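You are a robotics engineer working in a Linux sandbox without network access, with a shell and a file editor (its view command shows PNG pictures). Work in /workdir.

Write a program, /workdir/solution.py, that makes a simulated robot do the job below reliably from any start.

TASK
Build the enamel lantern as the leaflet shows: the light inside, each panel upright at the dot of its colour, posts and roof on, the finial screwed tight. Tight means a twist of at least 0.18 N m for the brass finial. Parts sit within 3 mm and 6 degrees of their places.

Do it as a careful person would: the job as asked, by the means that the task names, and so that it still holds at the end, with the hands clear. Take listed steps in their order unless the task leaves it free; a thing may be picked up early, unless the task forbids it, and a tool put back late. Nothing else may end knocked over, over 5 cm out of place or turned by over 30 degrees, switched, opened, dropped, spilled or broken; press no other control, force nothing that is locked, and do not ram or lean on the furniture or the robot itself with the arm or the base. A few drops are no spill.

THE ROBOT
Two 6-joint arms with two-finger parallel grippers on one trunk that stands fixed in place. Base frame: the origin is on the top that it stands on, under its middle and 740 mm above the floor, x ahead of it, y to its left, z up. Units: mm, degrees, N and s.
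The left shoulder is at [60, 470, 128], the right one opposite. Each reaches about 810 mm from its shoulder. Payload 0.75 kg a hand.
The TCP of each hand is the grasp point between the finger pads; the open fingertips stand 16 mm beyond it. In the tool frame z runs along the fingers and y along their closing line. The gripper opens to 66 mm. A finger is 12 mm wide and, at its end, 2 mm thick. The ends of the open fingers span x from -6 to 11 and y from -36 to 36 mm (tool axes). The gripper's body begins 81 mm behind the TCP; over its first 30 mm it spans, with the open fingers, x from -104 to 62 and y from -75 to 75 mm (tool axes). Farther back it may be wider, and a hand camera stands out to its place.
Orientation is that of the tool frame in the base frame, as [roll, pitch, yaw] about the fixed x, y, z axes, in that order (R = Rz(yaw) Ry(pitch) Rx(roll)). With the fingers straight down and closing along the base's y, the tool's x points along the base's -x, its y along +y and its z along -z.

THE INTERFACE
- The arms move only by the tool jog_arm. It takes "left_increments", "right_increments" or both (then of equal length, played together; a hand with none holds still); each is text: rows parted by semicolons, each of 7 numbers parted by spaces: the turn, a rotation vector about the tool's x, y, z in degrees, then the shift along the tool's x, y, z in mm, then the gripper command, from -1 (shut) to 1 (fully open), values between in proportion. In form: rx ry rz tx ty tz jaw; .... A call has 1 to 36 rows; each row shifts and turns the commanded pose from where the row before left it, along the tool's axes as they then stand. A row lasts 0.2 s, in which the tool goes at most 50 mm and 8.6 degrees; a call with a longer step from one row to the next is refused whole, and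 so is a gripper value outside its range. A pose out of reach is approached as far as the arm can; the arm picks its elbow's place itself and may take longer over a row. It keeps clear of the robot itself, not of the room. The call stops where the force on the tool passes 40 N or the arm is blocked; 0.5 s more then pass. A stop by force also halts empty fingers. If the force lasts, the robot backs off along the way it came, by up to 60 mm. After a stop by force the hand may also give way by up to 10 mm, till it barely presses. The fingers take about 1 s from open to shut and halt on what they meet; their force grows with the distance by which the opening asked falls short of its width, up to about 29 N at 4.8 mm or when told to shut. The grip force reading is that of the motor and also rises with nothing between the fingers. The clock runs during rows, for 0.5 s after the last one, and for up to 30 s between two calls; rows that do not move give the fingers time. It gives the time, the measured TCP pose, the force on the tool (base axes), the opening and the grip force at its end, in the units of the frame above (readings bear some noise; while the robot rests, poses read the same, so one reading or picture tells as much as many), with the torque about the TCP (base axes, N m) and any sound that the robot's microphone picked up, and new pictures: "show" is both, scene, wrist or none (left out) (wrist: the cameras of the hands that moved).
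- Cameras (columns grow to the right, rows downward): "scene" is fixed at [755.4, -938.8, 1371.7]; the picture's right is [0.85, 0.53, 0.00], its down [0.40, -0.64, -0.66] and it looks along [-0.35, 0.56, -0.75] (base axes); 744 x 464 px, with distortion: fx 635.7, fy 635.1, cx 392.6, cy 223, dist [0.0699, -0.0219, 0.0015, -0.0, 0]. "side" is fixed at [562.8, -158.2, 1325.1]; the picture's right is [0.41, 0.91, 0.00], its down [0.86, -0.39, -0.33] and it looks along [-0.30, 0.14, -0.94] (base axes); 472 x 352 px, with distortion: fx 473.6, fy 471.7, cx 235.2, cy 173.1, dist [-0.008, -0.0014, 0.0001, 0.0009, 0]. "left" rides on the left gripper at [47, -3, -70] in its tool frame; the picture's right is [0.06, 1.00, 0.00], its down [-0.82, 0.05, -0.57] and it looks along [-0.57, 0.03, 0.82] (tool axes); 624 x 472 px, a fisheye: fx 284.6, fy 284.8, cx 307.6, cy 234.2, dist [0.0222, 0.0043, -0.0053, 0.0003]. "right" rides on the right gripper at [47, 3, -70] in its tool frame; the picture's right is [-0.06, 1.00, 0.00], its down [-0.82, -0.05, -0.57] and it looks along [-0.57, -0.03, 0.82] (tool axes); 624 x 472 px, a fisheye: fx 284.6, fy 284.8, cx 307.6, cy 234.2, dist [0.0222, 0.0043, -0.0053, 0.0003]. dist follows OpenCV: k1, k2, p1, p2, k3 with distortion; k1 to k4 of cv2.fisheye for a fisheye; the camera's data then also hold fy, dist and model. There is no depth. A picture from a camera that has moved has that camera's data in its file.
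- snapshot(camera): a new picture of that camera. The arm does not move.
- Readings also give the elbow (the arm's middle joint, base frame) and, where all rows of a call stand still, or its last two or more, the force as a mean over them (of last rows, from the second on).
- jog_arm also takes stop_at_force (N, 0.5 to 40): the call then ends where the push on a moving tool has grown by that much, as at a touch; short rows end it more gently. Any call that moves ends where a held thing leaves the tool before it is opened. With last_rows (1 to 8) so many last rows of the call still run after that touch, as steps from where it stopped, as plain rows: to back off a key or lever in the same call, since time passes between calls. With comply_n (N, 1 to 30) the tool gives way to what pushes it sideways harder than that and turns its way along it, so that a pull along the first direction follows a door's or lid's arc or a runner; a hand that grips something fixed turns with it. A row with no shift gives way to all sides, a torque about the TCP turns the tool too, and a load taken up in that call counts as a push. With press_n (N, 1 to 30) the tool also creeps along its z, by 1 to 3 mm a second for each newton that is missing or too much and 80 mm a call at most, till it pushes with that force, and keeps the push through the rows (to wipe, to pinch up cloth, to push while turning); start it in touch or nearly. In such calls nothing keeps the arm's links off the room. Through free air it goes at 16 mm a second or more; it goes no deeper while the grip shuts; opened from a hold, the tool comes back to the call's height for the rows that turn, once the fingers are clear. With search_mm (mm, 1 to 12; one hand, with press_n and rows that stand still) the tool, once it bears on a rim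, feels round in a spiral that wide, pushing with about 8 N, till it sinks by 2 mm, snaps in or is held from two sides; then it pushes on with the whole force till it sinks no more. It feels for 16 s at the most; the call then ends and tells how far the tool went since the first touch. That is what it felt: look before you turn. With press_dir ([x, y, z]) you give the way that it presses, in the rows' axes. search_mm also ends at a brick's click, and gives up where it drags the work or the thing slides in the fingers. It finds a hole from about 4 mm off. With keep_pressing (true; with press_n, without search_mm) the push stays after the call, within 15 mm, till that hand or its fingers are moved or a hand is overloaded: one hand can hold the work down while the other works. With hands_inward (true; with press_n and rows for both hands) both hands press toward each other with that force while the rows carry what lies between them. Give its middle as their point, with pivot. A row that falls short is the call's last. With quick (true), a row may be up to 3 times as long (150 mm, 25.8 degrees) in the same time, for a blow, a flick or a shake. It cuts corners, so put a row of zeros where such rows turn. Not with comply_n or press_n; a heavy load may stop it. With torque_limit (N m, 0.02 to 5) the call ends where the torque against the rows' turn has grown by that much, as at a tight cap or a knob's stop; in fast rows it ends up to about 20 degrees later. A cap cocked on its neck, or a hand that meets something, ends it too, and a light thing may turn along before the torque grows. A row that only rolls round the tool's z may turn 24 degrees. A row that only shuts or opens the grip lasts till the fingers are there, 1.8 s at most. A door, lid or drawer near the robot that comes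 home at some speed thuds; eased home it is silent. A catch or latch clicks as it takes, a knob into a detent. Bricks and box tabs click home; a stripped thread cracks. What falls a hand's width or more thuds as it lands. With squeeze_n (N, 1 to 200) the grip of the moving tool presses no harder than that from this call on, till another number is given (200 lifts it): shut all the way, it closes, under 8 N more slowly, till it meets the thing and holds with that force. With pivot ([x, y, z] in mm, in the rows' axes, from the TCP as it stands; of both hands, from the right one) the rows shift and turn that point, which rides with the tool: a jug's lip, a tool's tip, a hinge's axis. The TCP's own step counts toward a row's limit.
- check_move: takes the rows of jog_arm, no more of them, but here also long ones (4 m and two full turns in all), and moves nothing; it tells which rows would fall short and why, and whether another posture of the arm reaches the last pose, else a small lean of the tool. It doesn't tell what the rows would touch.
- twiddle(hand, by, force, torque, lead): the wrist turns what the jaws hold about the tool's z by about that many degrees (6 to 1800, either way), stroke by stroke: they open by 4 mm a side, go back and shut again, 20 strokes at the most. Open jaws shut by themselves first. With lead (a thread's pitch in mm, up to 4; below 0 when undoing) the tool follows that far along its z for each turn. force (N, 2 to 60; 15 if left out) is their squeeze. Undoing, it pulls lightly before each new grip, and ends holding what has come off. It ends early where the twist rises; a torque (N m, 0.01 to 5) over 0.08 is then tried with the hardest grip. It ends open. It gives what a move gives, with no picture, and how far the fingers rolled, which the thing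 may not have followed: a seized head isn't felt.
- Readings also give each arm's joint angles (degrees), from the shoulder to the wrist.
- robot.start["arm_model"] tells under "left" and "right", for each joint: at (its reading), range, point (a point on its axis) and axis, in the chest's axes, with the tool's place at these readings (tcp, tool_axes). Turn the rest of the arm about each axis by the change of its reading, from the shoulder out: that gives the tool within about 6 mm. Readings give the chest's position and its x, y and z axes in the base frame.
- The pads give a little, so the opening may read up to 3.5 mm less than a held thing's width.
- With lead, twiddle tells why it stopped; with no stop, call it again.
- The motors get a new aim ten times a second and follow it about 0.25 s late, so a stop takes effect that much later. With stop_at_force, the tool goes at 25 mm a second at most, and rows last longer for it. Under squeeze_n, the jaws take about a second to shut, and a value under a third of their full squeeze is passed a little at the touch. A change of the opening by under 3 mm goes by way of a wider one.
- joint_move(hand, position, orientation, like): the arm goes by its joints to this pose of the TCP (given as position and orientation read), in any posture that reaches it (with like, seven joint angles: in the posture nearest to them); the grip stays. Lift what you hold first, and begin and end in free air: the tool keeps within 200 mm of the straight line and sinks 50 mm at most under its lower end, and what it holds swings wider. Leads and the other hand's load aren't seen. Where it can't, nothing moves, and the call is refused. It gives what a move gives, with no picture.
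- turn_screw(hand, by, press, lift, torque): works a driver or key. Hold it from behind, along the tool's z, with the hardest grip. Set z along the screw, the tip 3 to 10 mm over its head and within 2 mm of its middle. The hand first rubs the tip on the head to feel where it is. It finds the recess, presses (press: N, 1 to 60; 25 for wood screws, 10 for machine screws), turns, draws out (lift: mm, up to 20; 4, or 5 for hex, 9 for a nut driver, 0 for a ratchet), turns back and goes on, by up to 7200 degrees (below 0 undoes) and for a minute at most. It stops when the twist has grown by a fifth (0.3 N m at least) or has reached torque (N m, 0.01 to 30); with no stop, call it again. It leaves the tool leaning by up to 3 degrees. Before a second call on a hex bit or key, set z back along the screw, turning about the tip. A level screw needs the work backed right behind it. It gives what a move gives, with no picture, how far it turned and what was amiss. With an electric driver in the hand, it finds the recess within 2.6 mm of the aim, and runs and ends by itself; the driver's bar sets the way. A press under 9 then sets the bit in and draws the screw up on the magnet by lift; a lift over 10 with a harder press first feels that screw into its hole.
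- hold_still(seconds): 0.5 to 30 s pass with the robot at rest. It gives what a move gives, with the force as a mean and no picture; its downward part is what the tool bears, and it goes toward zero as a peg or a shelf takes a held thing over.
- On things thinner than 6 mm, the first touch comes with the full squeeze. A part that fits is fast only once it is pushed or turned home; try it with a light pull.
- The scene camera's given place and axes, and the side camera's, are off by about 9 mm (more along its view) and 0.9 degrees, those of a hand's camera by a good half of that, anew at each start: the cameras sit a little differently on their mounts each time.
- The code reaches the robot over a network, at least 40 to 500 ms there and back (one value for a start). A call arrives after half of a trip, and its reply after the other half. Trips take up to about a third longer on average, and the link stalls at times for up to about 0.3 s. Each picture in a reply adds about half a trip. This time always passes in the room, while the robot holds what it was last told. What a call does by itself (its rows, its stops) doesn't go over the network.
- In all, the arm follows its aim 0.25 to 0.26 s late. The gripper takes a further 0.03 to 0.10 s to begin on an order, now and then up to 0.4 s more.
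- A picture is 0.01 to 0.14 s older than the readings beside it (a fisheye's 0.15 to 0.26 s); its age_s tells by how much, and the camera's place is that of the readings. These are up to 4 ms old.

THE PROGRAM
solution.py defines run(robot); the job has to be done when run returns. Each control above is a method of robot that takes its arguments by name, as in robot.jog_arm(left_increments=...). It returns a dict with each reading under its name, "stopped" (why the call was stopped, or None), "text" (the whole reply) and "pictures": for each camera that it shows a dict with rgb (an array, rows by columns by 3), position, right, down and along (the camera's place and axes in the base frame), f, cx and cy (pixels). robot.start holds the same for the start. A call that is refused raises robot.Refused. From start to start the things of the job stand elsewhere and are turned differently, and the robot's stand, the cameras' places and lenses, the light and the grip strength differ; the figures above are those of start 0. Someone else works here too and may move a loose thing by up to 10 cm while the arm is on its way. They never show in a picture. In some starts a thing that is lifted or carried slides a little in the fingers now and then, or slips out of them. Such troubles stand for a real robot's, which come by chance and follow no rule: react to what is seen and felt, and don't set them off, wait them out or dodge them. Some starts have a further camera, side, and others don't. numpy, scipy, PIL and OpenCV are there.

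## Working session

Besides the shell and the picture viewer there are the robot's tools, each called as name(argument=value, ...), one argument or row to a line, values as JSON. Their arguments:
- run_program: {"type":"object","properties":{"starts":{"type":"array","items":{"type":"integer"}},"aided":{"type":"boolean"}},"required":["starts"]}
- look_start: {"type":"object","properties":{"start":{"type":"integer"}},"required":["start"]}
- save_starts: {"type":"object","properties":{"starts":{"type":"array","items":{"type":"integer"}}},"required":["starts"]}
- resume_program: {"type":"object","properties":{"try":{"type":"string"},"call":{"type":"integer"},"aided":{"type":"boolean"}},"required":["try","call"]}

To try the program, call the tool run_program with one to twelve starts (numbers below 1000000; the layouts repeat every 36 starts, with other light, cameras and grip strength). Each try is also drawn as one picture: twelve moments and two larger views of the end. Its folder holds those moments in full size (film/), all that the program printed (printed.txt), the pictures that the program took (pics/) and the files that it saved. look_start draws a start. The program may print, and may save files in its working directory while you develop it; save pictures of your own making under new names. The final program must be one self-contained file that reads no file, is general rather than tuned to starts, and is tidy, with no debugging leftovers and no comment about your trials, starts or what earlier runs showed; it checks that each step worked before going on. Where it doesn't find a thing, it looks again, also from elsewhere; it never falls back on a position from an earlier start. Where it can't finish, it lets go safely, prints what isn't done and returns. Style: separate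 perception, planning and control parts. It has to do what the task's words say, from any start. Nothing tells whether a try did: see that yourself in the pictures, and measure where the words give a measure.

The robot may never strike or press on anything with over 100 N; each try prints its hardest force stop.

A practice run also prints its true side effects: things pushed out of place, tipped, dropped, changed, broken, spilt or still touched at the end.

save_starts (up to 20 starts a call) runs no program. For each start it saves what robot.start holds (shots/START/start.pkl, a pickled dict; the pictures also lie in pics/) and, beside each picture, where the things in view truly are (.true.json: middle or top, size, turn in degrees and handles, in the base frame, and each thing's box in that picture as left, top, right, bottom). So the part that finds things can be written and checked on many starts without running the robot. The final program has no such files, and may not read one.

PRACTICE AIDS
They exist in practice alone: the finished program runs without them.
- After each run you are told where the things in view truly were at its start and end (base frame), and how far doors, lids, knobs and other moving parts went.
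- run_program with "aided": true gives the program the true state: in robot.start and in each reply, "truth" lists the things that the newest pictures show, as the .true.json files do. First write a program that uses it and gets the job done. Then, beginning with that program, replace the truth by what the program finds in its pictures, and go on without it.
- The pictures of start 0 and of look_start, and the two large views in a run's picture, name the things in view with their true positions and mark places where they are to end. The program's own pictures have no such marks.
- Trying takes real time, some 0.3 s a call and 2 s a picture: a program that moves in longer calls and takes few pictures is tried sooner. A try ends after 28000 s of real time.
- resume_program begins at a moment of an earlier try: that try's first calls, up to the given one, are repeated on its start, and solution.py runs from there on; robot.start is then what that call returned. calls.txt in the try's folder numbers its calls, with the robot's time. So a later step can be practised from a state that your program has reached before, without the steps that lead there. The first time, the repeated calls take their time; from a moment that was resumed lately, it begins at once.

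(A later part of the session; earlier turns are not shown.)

```bash
cd /workdir; cat src/40_perception.py
```

```text
# ----------------------------------------------------------------------------------------------
# Perception
# ----------------------------------------------------------------------------------------------

def sample(image, pixels):
    """The image's values at pixels given as an array of rows by columns by 2."""
    return cv2.remap(image, pixels.astype(np.float32), None, cv2.INTER_LINEAR, borderMode=cv2.BORDER_REPLICATE)


def hue_within(hue, low, high, soft):
    return ramp(abs(wrapped(hue - (low + high) / 2)), (high - low) / 2 + soft, (high - low) / 2)


# How much a pixel looks like each material, from its hue, saturation and value.
COLOURS = {
    "brass": lambda h, s, v: hue_within(h, 30, 62, 8) * ramp(s, 0.3, 0.5) * ramp(v, 0.15, 0.3),
    "gleam": lambda h, s, v: ramp(v - cv2.GaussianBlur(v, (0, 0), 3), -0.02, 0.12),
    "grey": lambda h, s, v: np.maximum(ramp(s, 0.22, 0.12), ramp(v, 0.3, 0.2)),
    "red": lambda h, s, v: hue_within(h, -14, 12, 8) * ramp(s, 0.25, 0.45) * ramp(v, 0.1, 0.2),
    "blue": lambda h, s, v: hue_within(h, 215, 260, 12) * ramp(s, 0.25, 0.45) * ramp(v, 0.05, 0.12),
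    "teal": lambda h, s, v: hue_within(h, 158, 195, 10) * ramp(s, 0.35, 0.6) * ramp(v, 0.05, 0.12),
    "cream": lambda h, s, v: hue_within(h, 33, 65, 10) * ramp(s, 0.55, 0.42) * ramp(s, 0.03, 0.1) * ramp(v, 0.4, 0.55),
    "pale": lambda h, s, v: ramp(s, 0.5, 0.38) * ramp(v, 0.5, 0.68) * (1 - hue_within(h, 100, 180, 20) * ramp(s, 0.1, 0.2)),
    "yellow": lambda h, s, v: hue_within(h, 38, 62, 8) * ramp(s, 0.2, 0.4) * ramp(v, 0.12, 0.25),
    "enamel": lambda h, s, v: np.max([COLOURS[name](h, s, v) for name in ("brass", "blue", "teal")], 0),
}
ENAMELS = tuple(PANELS)
LEANS = sorted(np.arange(-8, 8.1, 0.25), key=abs)


class View:
    """A hand camera's picture and where it was taken."""

    def __init__(self, arm, joints, opening, picture):
        self.arm, self.joints, self.opening = arm, joints, opening
        self.rgb = np.asarray(picture["rgb"], np.float32)
        self.focal = np.array([picture["f"], picture["fy"]])
        self.centre = np.array([picture["cx"], picture["cy"]])
        self.distortion = np.r_[np.asarray(picture["dist"])[::-1], 1]
        self.colours = {}
        self.refresh()

    def refresh(self):
        """Takes over the arm's present calibration."""
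        self.tool = self.arm.pose(self.joints)
        self.camera = self.tool @ self.arm.mount
        self.eye = self.camera[:3, 3]
        blind = np.ones(self.rgb.shape[:2], np.uint8)
        cv2.circle(blind, tuple(map(int, self.centre)), int(1.14 * self.focal[0]), 0, -1)
        blind[[0, -1]] = blind[:, [0, -1]] = 1
        self.field = 1 - cv2.dilate(blind, np.ones((9, 9))).astype(np.float32)
        for outline in Fingers(self.opening).outlines():
            cv2.fillPoly(blind, [np.round(self.project(carry(self.tool, outline))).astype(np.int32)], 1)
        self.clear = 1 - cv2.dilate(blind, np.ones((9, 9))).astype(np.float32)

    def project(self, points):
        seen = (points - self.eye) @ self.camera[:3, :3]
        radius = np.hypot(seen[..., 0], seen[..., 1]) + 1e-9
        angle = np.minimum(np.arctan2(radius, seen[..., 2]), 1.7)
        scale = angle * np.polyval(self.distortion, angle * angle) / radius
        return seen[..., :2] * scale[..., None] * self.focal + self.centre

    def shows(self, points, blockers=()):
        """Which points are in the picture and hidden neither by a finger nor by these solids."""
        pixels = self.project(points)[None]
        between = abs((points - self.tool[:3, 3]) @ self.tool[:3, 1]) < self.opening / 2 + 2
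        shown = np.where(between, sample(self.field, pixels)[0], sample(self.clear, pixels)[0]) > 0.5
        for solid in blockers:
            shown &= ~solid.hides(self.eye, points)
        return shown

    def edges_of(self, shape, pose, blockers):
        edges = shape.edges(carry(inv(pose), self.eye))
        return edges.where(self.shows(carry(pose, edges.points), blockers)) if len(edges.points) else edges

    def colour(self, name):
        if name not in self.colours:
            smooth = cv2.GaussianBlur(self.rgb / 255, (0, 0), 0.7)
            hsv = cv2.split(cv2.cvtColor(smooth, cv2.COLOR_RGB2HSV))
            self.colours[name] = COLOURS[name](*hsv).astype(np.float32)
        return self.colours[name]

    def normals(self, edges, pose):
        """The edges' pixels, and the outward normals there."""
        pixels = self.project(carry(pose, edges.points))
        along = unit(self.project(carry(pose, edges.points + 0.05 * edges.along)) - pixels)
        outward = self.project(carry(pose, edges.points + 0.05 * edges.outward)) - pixels
        normals = along[:, ::-1] * [-1, 1]
        return pixels, normals * np.where((normals * outward).sum(1) < 0, -1, 1)[:, None]

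    def find_edges(self, edges, pixels, normals, reach):
        """Seeks an edge along each normal: how far off it lies in pixels, and its contrast."""
        step, span = 0.25, 3
        offsets = np.arange(-reach - 1, reach + 1.01, step)
        across = normals[:, None, ::-1] * [-1, 1]
        line = pixels[:, None] + offsets[:, None] * normals[:, None]
        profile = sum(cv2.remap(self.rgb, (line + k * across).astype(np.float32), None, cv2.INTER_CUBIC,
                                borderMode=cv2.BORDER_REPLICATE) for k in (-1, 0, 1)) / 3
        drop = edges.drop((profile[:, :-2 * span] - profile[:, 2 * span:]).swapaxes(0, 1)).T
        offsets = offsets[span:-span]
        middle = drop[:, 1:-1]
        peaks = np.where((middle >= drop[:, :-2]) & (middle > drop[:, 2:]), middle, 0)
        best = (peaks * np.exp(-0.5 * (offsets[1:-1] / (0.8 * reach)) ** 2)).argmax(1)
        rows = np.arange(len(best))
        before, at, after = (drop[rows, best + k] for k in range(3))
        fine = np.clip(0.5 * (before - after) / np.minimum(before - 2 * at + after, -1e-6), -1, 1)
        return offsets[best + 1] + step * fine, peaks[rows, best]


# share: the part of the edges in view that were found where the pose puts them; support: their
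# number, weighed by how sharp and how near they are; information: the inverse covariance of the
# pose's twist about the pivot.
Fit = namedtuple("Fit", "pose share support information")
FINE, WIDE = (3, 2, 1.5, 1.5), (7, 5, 4, 3, 2, 1.5, 1.5)


def fit_edges(shape, guess, views, spread, reaches=WIDE, blockers=(), pivot=None, prior=None, masked=True):
    """Moves a shape from the guess till its edges lie on those in the views.

    The pose is expected to differ from the prior (else the guess) by a twist of about `spread`, in
    the frame `pivot` (else its own)."""
    prior = guess if prior is None else prior
    pivot = prior if pivot is None else pivot
    inner = inv(pivot) @ prior
    state = twist(inv(pivot) @ guess @ inv(inner))
    information = stiffness = np.diag(1 / np.square(spread))
    noise = 0.5 if len(views) == 1 else 1.0
    errors, sought = np.zeros(0), 0
    for step, reach in enumerate(reaches):
        pose = pivot @ motion(state) @ inner
        if step in (0, 3):
            shown = [view.edges_of(shape, pose, blockers) if masked else shape.edges(None) for view in views]
        matches, sought = [], sum(len(edges.points) for edges in shown)
        for view, edges in zip(views, shown):
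            if len(edges.points):
                pixels, normals = view.normals(edges, pose)
                offsets, contrast = view.find_edges(edges, pixels, normals, reach)
                good = contrast > 9
                matches.append((view, edges.points[good], (pixels + offsets[:, None] * normals)[good],
                                normals[good], ramp(contrast[good], 0, 35)))
        if not sum(len(match[1]) for match in matches):
            return Fit(pose, 0.0, 0, stiffness)

        moved = np.array([pivot @ motion(state + nudge) @ inner for nudge in 0.01 * np.eye(7, 6, -1)])
        misses = np.hstack([((view.project(carry_each(moved, points)) - pixels) * normals).sum(2)
                            for view, points, pixels, normals, _ in matches])
        errors, slopes = misses[0], (misses[1:] - misses[0]).T / 0.01
        trust = np.concatenate([match[4] for match in matches])
        change = np.zeros(6)
        for scale in (0.6, 0.4, 0.3, 0.25, 0.25):
            weights = trust / (1 + ((errors + slopes @ change) / (2 * noise * scale * reach)) ** 2) / noise ** 2
            information = slopes.T @ (weights[:, None] * slopes) + stiffness
            change = -np.linalg.solve(information, slopes.T @ (weights * errors) + stiffness @ state)
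        state, errors = state + change, errors + slopes @ change
    support = trust @ np.exp(-0.5 * (errors / noise) ** 2)
    return Fit(pivot @ motion(state) @ inner, (abs(errors) < 1.5 * noise).sum() / sought, support, information)


def search(shape, views, stances, low, high, step=2.5, known=(), count=4, apart=10):
    """The best places of a shape between two corners (x, y), as a list of poses.

    Each stance is a pose at x = y = 0.  The shape's marks are (colour, weight, points); the
    outlines of the known solids are left out of the pictures."""
    margin = int(max(norm(carry(stance, points)[:, :2], axis=1).max()
                     for stance in stances for _, _, points in shape.marks) / step) + 2
    xs, ys = (np.arange(a - margin * step, b + (margin + 1) * step, step) for a, b in zip(low, high))
    cells = np.stack(np.meshgrid(xs, ys, [0.0], indexing="ij"), -1)[:, :, 0]
    size = len(xs) - 2 * margin, len(ys) - 2 * margin
    masks = [uncovered(view, known) for view in views]
    names = sorted({name for name, _, _ in shape.marks})
    layers = {}

    def layer(level):
        if level not in layers:
            pixels = [view.project(cells + level * step * Z) for view in views]
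            seen = [sample(mask, p) for mask, p in zip(masks, pixels)]
            total = np.maximum(sum(seen), min(2, len(views)))
            layers[level] = {name: sum(s * sample(view.colour(name), p)
                                       for view, p, s in zip(views, pixels, seen)) / total for name in names}
        return layers[level]

    scores = np.zeros((len(stances), *size), np.float32)
    for score, stance in zip(scores, stances):
        for name, weight, points in shape.marks:
            places = np.round(carry(stance, points) / step).astype(int) + [margin, margin, 0]
            score += weight / len(places) * sum(layer(k)[name][i:i + size[0], j:j + size[1]] for i, j, k in places)
    cells, found = cells[margin:-margin, margin:-margin], []
    while len(found) < count and scores.max() > 0:
        index, i, j = np.unravel_index(scores.argmax(), scores.shape)
        found.append(shifted(stances[index], cells[i, j]))
        near = norm(cells - cells[i, j], axis=2) < apart
        for score, stance in zip(scores, stances):
            if angle_between(stance[:3, 2], stances[index][:3, 2]) < 20:
                score[near] = 0
    return found


def marks_score(marks, poses, views, masks):
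    """For each pose of a shape, how well the views show the colours that mark it."""
    scores = np.zeros(len(poses))
    for name, weight, points in marks:
        pixels = [view.project(carry_each(poses, points)) for view in views]
        seen = [sample(mask, p) for mask, p in zip(masks, pixels)]
        shown = sum(s * sample(view.colour(name), p) for view, p, s in zip(views, pixels, seen))
        scores += weight * (shown / np.maximum(sum(seen), min(2, len(views)))).mean(1)
    return scores


def picture_score(panel, poses, view):
    """For each pose, how well the view correlates with the picture on the panel's near face."""
    behind = ((view.eye - poses[:, :3, 3]) * poses[:, :3, 0]).sum(1) < 0
    faces = np.where(behind[:, None, None], poses @ spun(180), poses)
    opponents = np.array([[0.4, 1, 0.6], [0.4, -1, 0.6], [0.4, 0, -1.2]], np.float32)
    seen = sample(view.rgb, view.project(carry_each(faces, panel.FACE))).reshape(-1, *panel.picture.shape)
    seen, painted, scores = seen @ opponents, panel.picture[None] @ opponents, 0
    for axes in ((1, 2), 1):  # against the whole face's mean colour, and against each row's
        a, b = (values - values.mean(axes, keepdims=True) for values in (seen, painted))
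        scores += 0.5 * (a * b).sum((1, 2, 3)) / np.sqrt((a * a).sum((1, 2, 3)) * (b * b).sum() + 1e3)
    return scores


def outline_score(shape, poses, view, blockers):
    """For each of some poses near the first, how much sharper the view is across the edges than along them."""
    edges = view.edges_of(shape, poses[0], blockers)
    if not len(edges.points):
        return np.zeros(len(poses))
    normals, pixels = view.normals(edges, poses[0])[1], view.project(carry_each(poses, edges.points))
    across, along = (sample(view.rgb, pixels - step) - sample(view.rgb, pixels + step)
                     for step in (normals, normals[:, ::-1] * [-1, 1]))
    drop = edges.drop(across) - 0.7 * norm(along, axis=2)
    return (drop / (abs(drop) + 25)).mean(1)


def shake(score, centre, width, rounds):
    """Shakes a twist, less and less, toward where it scores best: (score, twist)."""
    chance, scatter = np.random.default_rng(0), np.diag(np.square(width))
    for _ in range(rounds):
        trials = np.vstack([centre, chance.multivariate_normal(centre, scatter, 160)])
        scores = score(trials)
        best = np.argsort(scores)[-16:]
        steps, centre = trials[best] - centre, trials[best].mean(0)
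        scatter = 0.25 * scatter + 0.9 * np.cov(steps.T) + 0.1 * steps.T @ steps / len(steps)
    return scores[best].mean(), centre


def polish(shape, pose, views, spread, known=()):
    """Moves a pose to where the shape's marks score best: (score, pose)."""
    masks = [uncovered(view, known) for view in views]
    pivot, inner = pose @ frame(position=shape.middle), frame(position=-shape.middle)
    score, best = shake(lambda trials: marks_score(shape.marks, pivot @ motions(trials) @ inner, views, masks)
                        - 0.004 * ((trials / spread) ** 2).sum(1), np.zeros(6), spread, 10)
    return score, pivot @ motion(best) @ inner


# colours and outline tell, from 0 to about 1, how much what is seen there looks like the part.
Sighting = namedtuple("Sighting", "pose colours outline")


def track(part, guess, view, spread, pivot=None, blockers=()):
    """Finds a part in one view, where it has moved from the guess by a twist of about `spread` in the
    frame `pivot` (else about its middle)."""
    spread = np.array(spread, float)
    pivot = guess @ frame(position=part.middle) if pivot is None else pivot
    inner, weight = inv(pivot) @ guess, 0.3 if part.picture is None else 1.0
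    marks = shown_marks(part, guess, view, blockers)

    def colours(poses):
        if part.picture is None:
            return marks_score(marks, poses, [view], [view.field])
        return picture_score(part, poses, view)

    def score(trials):
        poses = pivot @ motions(trials) @ inner
        return (weight * colours(poses) + 1.5 * outline_score(part, poses, view, blockers)
                - 0.05 * np.log1p(((5 * trials / (spread + 3)) ** 2).sum(1)) - 0.01 * ((trials / spread) ** 2).sum(1))

    trials = np.random.default_rng(0).normal(0, spread, (600, 6))
    scores, starts = colours(pivot @ motions(trials) @ inner), [np.zeros(6)]
    for _ in range(2):
        starts.append(trials[scores.argmax()])
        scores[norm((trials - starts[-1]) / (spread + 1), axis=1) < 0.8] = -1
    width = np.minimum(spread, 0.7 + spread / 5)
    rough = max((shake(score, start, width, 5) for start in starts), key=lambda found: found[0])[1]
    pose = pivot @ motion(shake(score, rough, width / 3, 3)[1]) @ inner
    pose = fit_edges(part, pose, [view], np.minimum(spread, 0.7), (2, 1.5, 1.5), blockers, pivot).pose
    return Sighting(pose, colours(pose[None])[0], 1.5 * outline_score(part, pose[None], view, blockers)[0])


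def uncovered(view, solids):
    """The part of a view that shows neither the fingers nor these solids."""
    mask = view.clear.copy()
    for solid in solids:
        hull = cv2.convexHull(np.round(view.project(solid.outline())).astype(np.int32))
        cv2.fillConvexPoly(mask, hull, 0)
        cv2.polylines(mask, [hull], True, 0, 3)
    return mask


def try_place(part, pose, views, known, slop):
    """Refines a place where a part may be: how well it then matches the views, and its pose."""
    score, rough = polish(part, pose, views, slop, known)
    if score < 0.4:
        return 0, pose
    fit = fit_edges(part, rough, views, slop, (9, 6, 4, 3, 2, 1.5), known, rough @ frame(position=part.middle))
    sound = fit.share > 0.35 and angle_between(fit.pose[:3, 2], rough[:3, 2]) < 35
    return score + fit.share if sound else 0, fit.pose


def find_parts(part, count, views, stances, low, high, known):
    """The poses of up to so many parts that the known solids do not account for."""
    found, before = [], -1
    while before < len(found) < count:
        before = len(found)
        for pose in search(part, views, stances, low, high, 3.0, known, count + 5, 0.7 * part.width):
            if len(found) < count and all(solid.distance(carry(pose, part.middle)) > 5 for solid in known):
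                slop = part.slop if pose[2, 2] > 0.99 else loose_slop(part)
                match, pose = try_place(part, pose, views, known, slop)
                if match > 1:
                    found.append(pose)
                    known = known + [solid.moved(pose) for solid in part.solids]
    return found


def loose_slop(part):
    return np.maximum(part.slop, (8, 8, 0, 4, 4, 4))


def find_stance(part, near, span, views, known):
    """The pose of a part that may lie any way round, within a span of a point; None if the views show none."""
    poses = search(part, views, part.stances + part.fallen, near[:2] - span, near[:2] + span, known=known, count=12)
    match, pose = max((try_place(part, pose, views, known, loose_slop(part)) for pose in poses),
                      key=lambda tried: tried[0], default=(0, None))
    if match < 1:
        return None
    middle = frame(position=part.middle)
    if part.picture is not None:
        both = np.array([pose, pose @ middle @ spun(180, X) @ inv(middle)])
        pose = both[sum(picture_score(part, both, view) for view in views).argmax()]
    if pose[2, 2] > 0 and norm(pose[:2, 2]) * part.height < 5:
        return levelled(pose @ middle) @ inv(middle)
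    return pose


def find_pushed(shape, pose, view, riders):
    """The pose of the base or the roof, which may have been pushed along the table with the solids
    that ride on it; None if the view does not show it."""
    place = pose[:3, 3] * [1, 1, 0]
    stances = [shifted(pose @ spun(yaw), -place) for yaw in range(-28, 30, 4)]
    for guess in [pose, *search(shape, [view], stances, place[:2] - 120, place[:2] + 120, 2.0, count=8)]:
        blockers = [solid.moved(guess @ inv(pose)) for solid in riders]
        fit = fit_edges(shape, guess, [view], [0.4, 0.4, 3, 4, 4, 2], (5, 4, 3, 3, 2, 1.5, 1.5), blockers)
        if fit.share > 0.68 and fit.support > 50:
            return fit.pose
    return None


def plain_spots(views, known):
    """Points on the table round which the views show one even surface."""
    spots = grid(range(60, 331, 30), range(-390, 391, 30), [0])
    discs = spots[:, None] + rings((8, 16, 24), (TRAY_TOP / 2,), 16)
    unevenness = []
    for view in views:
        pixels = view.project(discs)
        seen = np.log(sample(cv2.GaussianBlur(view.rgb, (0, 0), 1.5), pixels) + 20)
        shown = sample(uncovered(view, known), pixels).min(1) > 0.5
        unevenness.append(np.where(shown, np.ptp(seen, axis=1).max(1), np.inf))
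    return spots[np.sort(unevenness, axis=0)[1] < 0.22]


def colour_shares(points, facing, views, blockers):
    """How much these points on a flat face, with this normal, look like each of the enamel's colours."""
    total, weight = np.zeros(len(ENAMELS)), 1e-6
    for view in views:
        shown = view.shows(points, blockers) * ramp(abs(unit(view.eye - points) @ facing), 0.15, 0.6)
        total += [shown @ sample(view.colour(name), view.project(points)[None])[0] for name in ENAMELS]
        weight += shown.sum()
    return total / weight


def deal_colours(shares):
    """Names the colour of each row of shares so that no colour comes more than twice."""
    rows, columns = linear_sum_assignment(np.repeat(shares, 2, axis=1), maximize=True)
    return [ENAMELS[column // 2] for column in columns]


def squared(part, held):
    """A part's pose in the tool frame as the shut fingers leave it: centred and flat on the pads."""
    pads = carry(inv(held), PAD)
    across = held[:3, 1] if isinstance(part, Panel) else unit(Y - held[1, 2] * held[:3, 2])
    across = across * np.sign(across[1])
    rotation = turn(unit(np.cross(across, Y)) * angle_between(across, Y)) @ held[:3, :3]
    position = PAD - rotation @ pads
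    return frame(rotation, position * [1, 0, 1])


def shown_marks(part, pose, view, blockers):
    """Those of a part's marks that the view shows."""
    marks = [(name, weight, points[view.shows(carry(pose, points), blockers)]) for name, weight, points in part.marks]
    return [mark for mark in marks if len(mark[2])]


def presence(part, pose, view, blockers):
    """How much the view shows of a part's own colour at this pose, and how much of it is in view."""
    name, _, points = part.marks[0]
    points = carry(pose, points)
    shown = view.shows(points, blockers)
    return np.array([shown @ sample(view.colour(name), view.project(points)[None])[0], shown.sum()]) / len(points)


def lean_scores(panel, pose, view, blockers):
    """For each of LEANS, how well the view shows the panel leaning by that much in its slot."""
    hinge = frame(position=panel.entry / 2 * Z)
    poses = np.array([pose @ hinge @ spun(lean, Y) @ inv(hinge) for lean in LEANS])
    shown = view.shows(carry(pose, panel.enamel), blockers).mean()
    return ramp(shown, 0.1, 0.5) * (0.5 * picture_score(panel, poses, view)
                                    + 1.5 * outline_score(panel, poses, view, blockers))


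def sight_mount(view):
    """The camera's place on the hand, as the outline of the fingers in this view tells it."""
    fingers = Fingers(view.opening)
    edges = fingers.edges(None)
    shade = cv2.GaussianBlur(np.log(view.rgb.mean(2) + 15), (0, 0), 1.5)
    normals = view.normals(edges, view.tool)[1]
    offset = np.zeros(3)
    for step, steps in ((2.0, (7, 7, 13)), (0.6, (3, 3, 4))):
        lattice = np.array(list(itertools.product(*(range(-n, n + 1) for n in steps))))
        trials = offset + step * lattice @ view.arm.mount[:3, :3].T
        pixels = view.project(carry(view.tool, edges.points + trials[:, None]))
        rise = sample(shade, pixels + 2 * normals) - sample(shade, pixels - 2 * normals)
        offset = trials[np.clip(rise, -1, 1).mean(1).argmax()]
    pivot = shifted(view.camera, view.tool[:3, :3] @ offset)
    found = fit_edges(fingers, view.tool @ frame(position=offset), [view], [0.3] * 3 + [3] * 3,
                      pivot=pivot, masked=False)
    return found._replace(pose=inv(found.pose) @ view.camera)


def calibrate_mount(arm, views):
    """Sets the camera's place on the hand from the views that show the fingers well; tells if any does."""
    fits = [sight_mount(view) for view in views]
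    good = [twist(inv(arm.mount) @ fit.pose) for fit in fits if fit.share > 0.6]
    if good:
        arm.mount = arm.mount @ motion(np.median(good, 0))
        for view in views:
            view.refresh()
    return bool(good)


def calibrate_arms(arms, views, fits):
    """Sets the arms' errors so that all views show one base standing on the table.

    Returns that base's pose and how far each view is from it, in standard deviations."""
    mounts = [arm.mount for arm in arms]
    base = levelled(fits[0].pose)
    base[2, 3] = 0
    for floor in (0.7, 0.09, 0.09):
        seen = [inv(view.camera) @ nearest_turn(fit.pose, base, 60) for view, fit in zip(views, fits)]
        noise = np.diag(np.square([floor, floor, 0.06, 0.3, 0.3, 0.35]))
        whitening = [inv(np.linalg.cholesky(inv(fit.information) + noise)) for fit in fits]
        base, errors = adjust_arms(arms, mounts, base, list(zip(views, seen, whitening)))
        for view in views:
            view.refresh()
        fits = [fit_edges(Base(), base, [view], [1, 1, 1, 3, 3, 3]) for view in views]
    return base, errors


def adjust_arms(arms, mounts, base, sightings):
    """The least-squares step of calibrate_arms."""
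    spread = np.array([1.5, 0.7, 0.5, 2.5, 1.2, 4, 4, 4, 3, 0.15, 0.15, 0.15, 0.5, 0.5, 0.8])

    def apply(values):
        for arm, mount, own in zip(arms, mounts, values[3:].reshape(len(arms), -1) * spread):
            arm.offsets, arm.shift, arm.mount = own[:6], own[6:9], mount @ motion(own[9:])
        return base @ motion([0, 0, *values[:3], 0])

    def misses(values):
        moved = apply(values)
        return np.array([whitening @ twist(inv(view.arm.pose(view.joints) @ view.arm.mount @ pose) @ moved)
                         for view, pose, whitening in sightings])

    values = np.zeros(3 + len(arms) * len(spread))
    for loss in ("linear", "soft_l1", "cauchy"):
        values = least_squares(lambda v: np.r_[misses(v).ravel(), v[3:]], values, loss=loss, f_scale=2.5,
                               max_nfev=8).x
    errors = norm(misses(values), axis=1)
    return apply(values), errors


def spot_base(view, around, span):
    """Seeks the bare base within a span of a point, with an arm not yet calibrated: a fit, or None."""
    base = Base(with_rod=False)
    stances = [shifted(spun(yaw), z * Z) for yaw in range(0, 60, 4) for z in (-15, 0, 15)]
    for pose in search(base, [view], stances, around[:2] - span, around[:2] + span, 2.0, count=5):
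        pose = polish(base, pose, [view], [4, 4, 2, 3, 3, 6])[1]
        fit = fit_edges(base, pose, [view], [4, 4, 4, 10, 10, 10], (4, 3, 3, 2, 2, 1.5, 1.5))
        if fit.share > 0.7 and fit.support > 110:
            return fit
    return None


def nearest_turn(pose, to, period):
    """The pose, turned about its z axis by whole periods to lie as near as can be to another."""
    apart = bearing((inv(pose) @ to)[:3, 0])
    return pose @ spun(apart - wrapped(apart, period))
```

```bash
cd /workdir; cat src/50_planning.py
```

```text
# ----------------------------------------------------------------------------------------------
# Planning
# ----------------------------------------------------------------------------------------------

ROW_SHIFT, ROW_TURN = 42.0, 11.0  # the most that the tool goes in one row
TRANSIT_MARGIN = 16.0


def gaps(balls, solids):
    """Each ball's distance from the nearest solid, up to 50 mm."""
    least = np.full(len(balls), 50.0)
    low, high = balls[:, :3].min(0) - 90, balls[:, :3].max(0) + 90
    for solid in solids:
        middle = solid.pose[:3, 3]
        if norm(np.clip(middle, low, high) - middle) < norm(solid.half):
            least = np.minimum(least, solid.distance(balls[:, :3]) - balls[:, 3])
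    return least


def carry_balls(pose, balls):
    return np.c_[carry(pose, balls[:, :3]), balls[:, 3]]


def link_balls(arm, joints):
    corner, elbow, wrist, _ = arm.links(joints + arm.offsets)
    across = 28 * unit(np.cross(Z, wrist - arm.shoulder))
    return np.vstack([*((*(at + side), 32) for at in (corner, elbow) for side in (across, -across)),
                      ball_row((*elbow, 42), (*wrist, 36), 7)])


def straight(arm, start, pose, count):
    """Readings at so many even steps of the tool's straight way to a pose; None if out of range."""
    first = arm.pose(start)
    swing = twist(inv(first) @ pose)[:3]
    path = [arm.joints(frame(first[:3, :3] @ turn(swing * part), first[:3, 3] * (1 - part) + pose[:3, 3] * part),
                       spare=-4) for part in np.linspace(0, 1, count + 1)[1:]]
    return None if any(joints is None for joints in path) else [start, *path]


def rows_needed(arm, a, b):
    poses = [arm.drawn_pose(joints) for joints in np.linspace(a, b, 4)]
    steps = np.array([twist(inv(p) @ q) for p, q in zip(poses, poses[1:])])
    return 3 * max(norm(steps[:, :3], axis=1).max() / ROW_TURN, norm(steps[:, 3:], axis=1).max() / ROW_SHIFT)


class Router:
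    """Finds ways for an arm among solids, with its fingers at an opening and a load in them."""

    def __init__(self, arm, solids, opening, load=np.zeros((0, 4))):
        self.arm, self.solids = arm, solids
        self.balls = np.vstack([finger_balls(opening), BODY_BALLS, load])

    def clearance(self, *postures):
        balls = [b for joints in postures for b in (carry_balls(self.arm.pose(joints), self.balls),
                                                    link_balls(self.arm, joints))]
        return gaps(np.vstack(balls), self.solids).min()

    def column(self, joints):
        """The readings on the way straight up from here, as far as that is free."""
        column, least = [joints], min(self.clearance(joints) - 2.5, TRANSIT_MARGIN)
        for height in range(12, 300, 12):
            above = self.arm.joints(shifted(self.arm.pose(joints), height * Z), spare=-4)
            if above is None or self.clearance(above) < least:
                break
            column.append(above)
        return column

    def is_free(self, a, b, margin):
        count = int(3.5 * rows_needed(self.arm, a, b)) + 2
        postures = np.linspace(a, b, count)
        return all(self.clearance(*postures[k::4]) > margin for k in range(min(4, count)))

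    def route(self, start, goal):
        """The legs of a short free way, each a list of readings; None if there is none."""
        for margin in (TRANSIT_MARGIN, TRANSIT_MARGIN / 2):
            if self.is_free(start, goal, margin):
                return [[start, goal]]
            legs = self.detour(self.column(start), self.column(goal), margin)
            if legs:
                return legs
        return None

    def detour(self, up, down, margin):
        """Up one column, across by way of at most two further points, and down the other."""
        def exits(column):
            free = [k for k, joints in enumerate(column) if self.clearance(joints) > margin + 1]
            return sorted({*free[:1], *free[1::3], *free[-1:]})

        rises, falls = exits(up), exits(down)
        if not rises or not falls:
            return None
        nodes = [up[k] for k in rises] + [down[k] for k in falls] + self.waypoints(up[0], down[0], margin)
        size, first = len(nodes), len(rises)
        places = np.array([self.arm.drawn_pose(joints)[:3, 3] for joints in nodes])
        cost = 3 + np.hypot(norm(places[:, None] - places, axis=2) / ROW_SHIFT,
                            norm(np.array(nodes)[:, None] - nodes, axis=2) / ROW_TURN / 2)
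        enter, leave = np.full(size, np.inf), np.full(size, np.inf)
        enter[:first], leave[first:first + len(falls)] = 0.3 * np.array(rises), 0.3 * np.array(falls)
        tested = set()
        while len(tested) < 400:
            totals, steps = enter, []
            for _ in range(3):
                options = totals[:, None] + np.where(np.eye(size), 0, cost)
                steps.append(options.argmin(0))
                totals = options.min(0)
            if np.isinf((totals + leave).min()):
                break
            way = [int((totals + leave).argmin())]
            for step in reversed(steps):
                way.insert(0, int(step[way[0]]))
            hops = [(a, b) for a, b in zip(way, way[1:]) if a != b]
            for a, b in set(hops) - tested:
                tested.add((a, b))
                if not self.is_free(nodes[a], nodes[b], margin):
                    cost[a, b] = np.inf
            if all(np.isfinite(cost[hop]) for hop in hops):
                legs = [up[:rises[way[0]] + 1], *([nodes[a], nodes[b]] for a, b in hops),
                        down[falls[way[-1] - first]::-1]]
                return [leg for leg in legs if len(leg) > 1]
        return None

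    def waypoints(self, start, goal, margin):
        points = []
        for part, up, angle in itertools.product((0.3, 0.7), (0, 70, 150), (None, 0, 90, 180, 270)):
            offset = up * Z + (0 if angle is None else 100 * heading(angle))
            joints = self.arm.joints(shifted(self.arm.pose(start + part * (goal - start)), offset))
            if joints is not None and self.clearance(joints) > margin + 4:
                points.append(joints)
        return points


def look_pose(arm, target, rotation, distance, above=12):
    """The tool's pose that shows the target so many degrees above the picture's middle."""
    ray = rotation @ arm.mount[:3, :3] @ turn(above * X) @ Z
    return frame(rotation, target - distance * ray - rotation @ arm.mount[:3, 3])


def look_options(router, target, distance, leans=(-15, 5, 25), rolls=(-20, 0, 20)):
    """Readings at which the camera sees the target from that far."""
    options = []
    for yaw, lean, roll in itertools.product(range(-180, 180, 30), leans, rolls):
        joints = router.arm.joints(look_pose(router.arm, target, tool_rotation(yaw, lean, roll), distance), 4)
        if joints is not None and abs(joints[5]) < 125 and router.clearance(joints) > TRANSIT_MARGIN + 4:
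            options.append(joints)
    return options


def spread_out(options, features, count):
    """So many options whose features lie far apart, the first option among them."""
    features = np.array(features)
    chosen = [0]
    while len(chosen) < min(count, len(options)):
        chosen.append(int(norm(features[:, None] - features[chosen], axis=2).min(1).argmax()))
    return [options[k] for k in chosen]


def viewpoints(router, start, target, distance, count, **angles):
    """Up to so many readings that show the target from different sides, one of them near the start."""
    options = sorted(look_options(router, target, distance, **angles), key=lambda joints: abs(joints - start).max())
    eyes = [(router.arm.pose(joints) @ router.arm.mount)[:3, 3] for joints in options]
    return spread_out(options, eyes, count) if options else []


def tour(start, postures):
    """The postures in the order that takes the least turning."""
    return min(itertools.permutations(postures),
               key=lambda order: abs(np.diff([start, *order], axis=0)).max(1).sum())


STRADDLE = 42.0  # the opening that takes in a panel however it leans
RUN_UP, HOVER = 30.0, 4.0  # how far above a part or its seat the hand takes aim, and checks its aim


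@dataclass(eq=False)
class Thing:
    """One of the kit's parts and what is known of it."""
    part: Part
    pose: np.ndarray
    seat: np.ndarray = None  # its pose in the base's frame, once it is fitted
    home: np.ndarray = None  # where it was taken from the table
    lost: bool = False  # whether it has to be sought before its pose can be trusted

    def __str__(self):
        return self.part.name

    @property
    def solids(self):
        return [solid.moved(self.pose) for solid in self.part.solids]

    @property
    def middle(self):
        return carry(self.pose, self.part.middle)


class World:
    """What is known of the table."""
    UNSEEN = Solid.box((-100, -420, -400), (400, 420, 195))  # where things may stand before they are found

    def __init__(self):
        self.base_pose, self.dots = None, None
        self.things, self.clutter = [], []
        self.spots = None  # where a thing can be set down; known once the table has been surveyed

    def set_base(self, pose):
        self.base_pose = pose
        for thing in self.fitted():
            thing.pose = pose @ thing.seat

    def set_seat(self, thing, pose):
        thing.pose, thing.seat = pose, inv(self.base_pose) @ pose

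    def fitted(self, kind=Part):
        return [thing for thing in self.things if thing.seat is not None and isinstance(thing.part, kind)]

    def loose(self, part):
        return [thing for thing in self.things if thing.seat is None and thing.part is part]

    def is_open(self, part, seat):
        return not any(thing.part is part and norm(thing.seat[:2, 3] - seat[:2, 3]) < 20 for thing in self.fitted())

    def thing_solids(self, without=None):
        return [solid for thing in self.things if thing is not without and not thing.lost for solid in thing.solids]

    def solids(self, without=None):
        return [solid.moved(self.base_pose) for solid in BASE.solids] + self.thing_solids(without)

    def obstacles(self, without=None):
        if self.spots is None:
            return [TABLE, *FIXTURES, self.UNSEEN]
        lost = [solid for thing in self.things if thing.lost for solid in thing.solids]
        return [TABLE, *FIXTURES, *self.clutter, *lost, *self.solids(without)]


def leaflet_steps(world, arms):
    """The parts and their seats in the leaflet's order.  Round the base the places farthest from the
    arm come first, so that the hand need not reach over what is built."""
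    def far_first(side, seat):
        far = max(range(6), key=lambda k: norm((world.base_pose @ seat(k))[:3, 3] - arms[side].shoulder))
        return (far + np.array([0, 1, -1, 2, -2, 3])) % 6

    return [(LIGHT, frame(position=BASE.PLATE * Z)),
            *((PANELS[world.dots[k]], BASE.slot(k)) for k in far_first("right", BASE.slot)),
            *((POST, BASE.pin(k)) for k in far_first("left", BASE.pin)),
            (ROOF, frame(position=ROOF.SEAT * Z)), (FINIAL, frame(position=FINIAL.THREAD_START * Z))]


def way_in(part, goal):
    """A part's poses on its way to a goal: where it takes aim, where it turns straight down, where
    its aim is checked, and where it is let go."""
    offsets = ((part.aside, 0, part.entry + part.run_up), (0, 0, part.entry + 3 * HOVER),
               (0, 0, part.entry + HOVER), (0, 0, max(part.release, 0)))
    return [goal @ frame(position=offset) for offset in offsets]


def way_down(pose, height=RUN_UP):
    return [shifted(pose, height * Z), pose]


def effort(router, poses, slack, room):
    """How awkward it is to lead the tool through these poses; infinite where that cannot be done with
    so many degrees of slack at the joints and so much room round the hand."""
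    corners = []
    for pose in poses:
        corners.append(router.arm.joints(pose, spare=slack))
        if corners[-1] is None:
            return np.inf
    steps = [joints for a, b, p, q in zip(corners, corners[1:], poses, poses[1:])
             for joints in np.linspace(a, b, 2 + int(norm(p[:3, 3] - q[:3, 3]) / 20))]
    gap = router.clearance(*steps)
    spare = np.minimum(corners - JOINT_LOW, JOINT_HIGH - corners).min(0)
    if gap <= room:
        return np.inf
    return 8 / (gap + 1) + ramp(spare, 18, 0).sum() + abs(corners[-1][5]) / 400


def ranked_holds(router, part, way, grip, slack, room=None):
    """The turns of a grip that lead a part along a way, as (effort, hold) with the easiest first."""
    room = max(0.3 * slack, -0.5) if room is None else room
    holds = [spun(angle) @ grip for angle in part.turns]
    rated = [(effort(router, [pose @ hold for pose in way], slack, room), hold) for hold in holds]
    return sorted((pair for pair in rated if np.isfinite(pair[0])), key=lambda pair: pair[0])


def carrier(arm, world, thing, held):
    """The router for an arm that carries the thing at this pose in the tool frame."""
    return Router(arm, world.obstacles(thing), thing.part.width, carry_balls(held, thing.part.balls))


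def plan_delivery(arm, world, thing, held, start, way, spin):
    """The spin, this one if it will do, with which a carried thing gets to a way and along it."""
    placer, router = Router(arm, world.obstacles(thing), thing.part.width + 4), carrier(arm, world, thing, held)
    for slack in (2, -2):
        holds = [hold for _, hold in ranked_holds(placer, thing.part, way, spin @ inv(held), slack)]
        holds.sort(key=lambda hold: not np.allclose(hold @ held, spin))
        for hold in holds[:4]:
            if router.route(start, arm.joints(way[0] @ hold, slack)):
                return hold @ held
    return None


# hold: the tool's pose in the part's frame; spin: the part's turn about its axis on the way.
Transfer = namedtuple("Transfer", "side thing hold spin way")


def plan_transfer(arms, world, things, way, choices, slack):
    """The easiest transfer of one of these like things along a way, by one of these grips, with the
    first arm that can do it; None if none can."""
    part = things[0].part
    for arm in arms:
        options, places = [], {}
        for thing, (rank, choice) in itertools.product(things, enumerate(choices)):
            picker, placer = (Router(arm, world.obstacles(thing), part.width + gap) for gap in (14, 4))
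            picks = ranked_holds(picker, part, way_down(thing.pose), choice, slack)[:2]
            if picks and rank not in places:
                places[rank] = ranked_holds(placer, part, way, choice, slack)[:3]
            options += [(a + b + 0.25 * rank, thing, pick, place) for a, pick in picks for b, place in places[rank]]
        for _, thing, pick, place in sorted(options, key=lambda option: option[0])[:12]:
            start, goal = arm.joints(way_down(thing.pose)[0] @ pick), arm.joints(way[0] @ place)
            if carrier(arm, world, thing, inv(pick)).route(start, goal):
                return Transfer(arm.side, thing, pick, place @ inv(pick), way)
    return None


def free_spots(world, thing):
    """Ways down to the spots where the thing can stand, the nearest first."""
    obstacles, room = world.obstacles(thing)[1:], 30 + thing.part.solids[0].half[1]
    spots = [spot for spot in world.spots if min(solid.distance(spot + 20 * Z) for solid in obstacles) > room]
    return [way_down(frame(position=spot), RUN_UP + TRAY_TOP)
            for spot in sorted(spots, key=lambda spot: norm(spot - thing.middle))]


def plan_staging(arms, world, thing, way, slack):
    """For a thing that cannot be taken along a way from where it is: the transfer that stands it on
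    a spot from which it can; None if there is none."""
    part = thing.part
    routers = [Router(arm, world.obstacles(thing), part.width + 14) for arm in arms]
    takers = [(router, choice) for router in routers for choice in part.grips
              if ranked_holds(router, part, way, choice, slack)]
    for ease, down in itertools.product((16, 8), free_spots(world, thing)):
        if any(len(ranked_holds(router, part, down, choice, ease, 1)) > len(part.turns) / 6 for router, choice in takers):
            transfer = plan_transfer(arms, world, [thing], down, [*part.spare_grips, *part.grips], slack)
            if transfer:
                return transfer
    return None


def plan_fetch(arms, world, things, way):
    """The next transfer that gets one of these like things toward a way."""
    arms = sorted(arms, key=lambda arm: norm(arm.shoulder - things[0].middle))
    for slack in (5, 2):
        transfer = (plan_transfer(arms, world, things, way, things[0].part.grips, slack)
                    or plan_staging(arms, world, things[0], way, slack))
        if transfer:
            return transfer
    raise Trouble(f"the {things[0]} cannot be brought to its place from where it is")


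def wrist_range(arm, pose):
    """The ends of the longest turn about its own axis that the hand can make at this place."""
    router, joints = Router(arm, FIXTURES, FULL_OPENING), arm.drawn_joints(pose)
    runs = itertools.groupby(range(-160, 161, 10),
                             lambda angle: router.clearance(np.r_[joints[:5], arm.sign * angle]) > 14)
    longest = max((list(run) for free, run in runs if free), key=len)
    return longest[0], longest[-1]


def plan_straddle(arm, world, panel):
    """The effort and the hold with which open fingers come down on both faces of a standing panel."""
    router = Router(arm, world.obstacles(panel), STRADDLE)
    options = [(cost + 0.02 * abs(lean) + 0.1 * abs(roll), hold)
               for lean, roll in itertools.product(range(-30, 31, 10), (0, 8, -8))
               for cost, hold in ranked_holds(router, panel.part, way_down(panel.pose), grip(105, lean, roll, 90), 3)]
    return min(options, key=lambda option: option[0], default=(np.inf, None))
```

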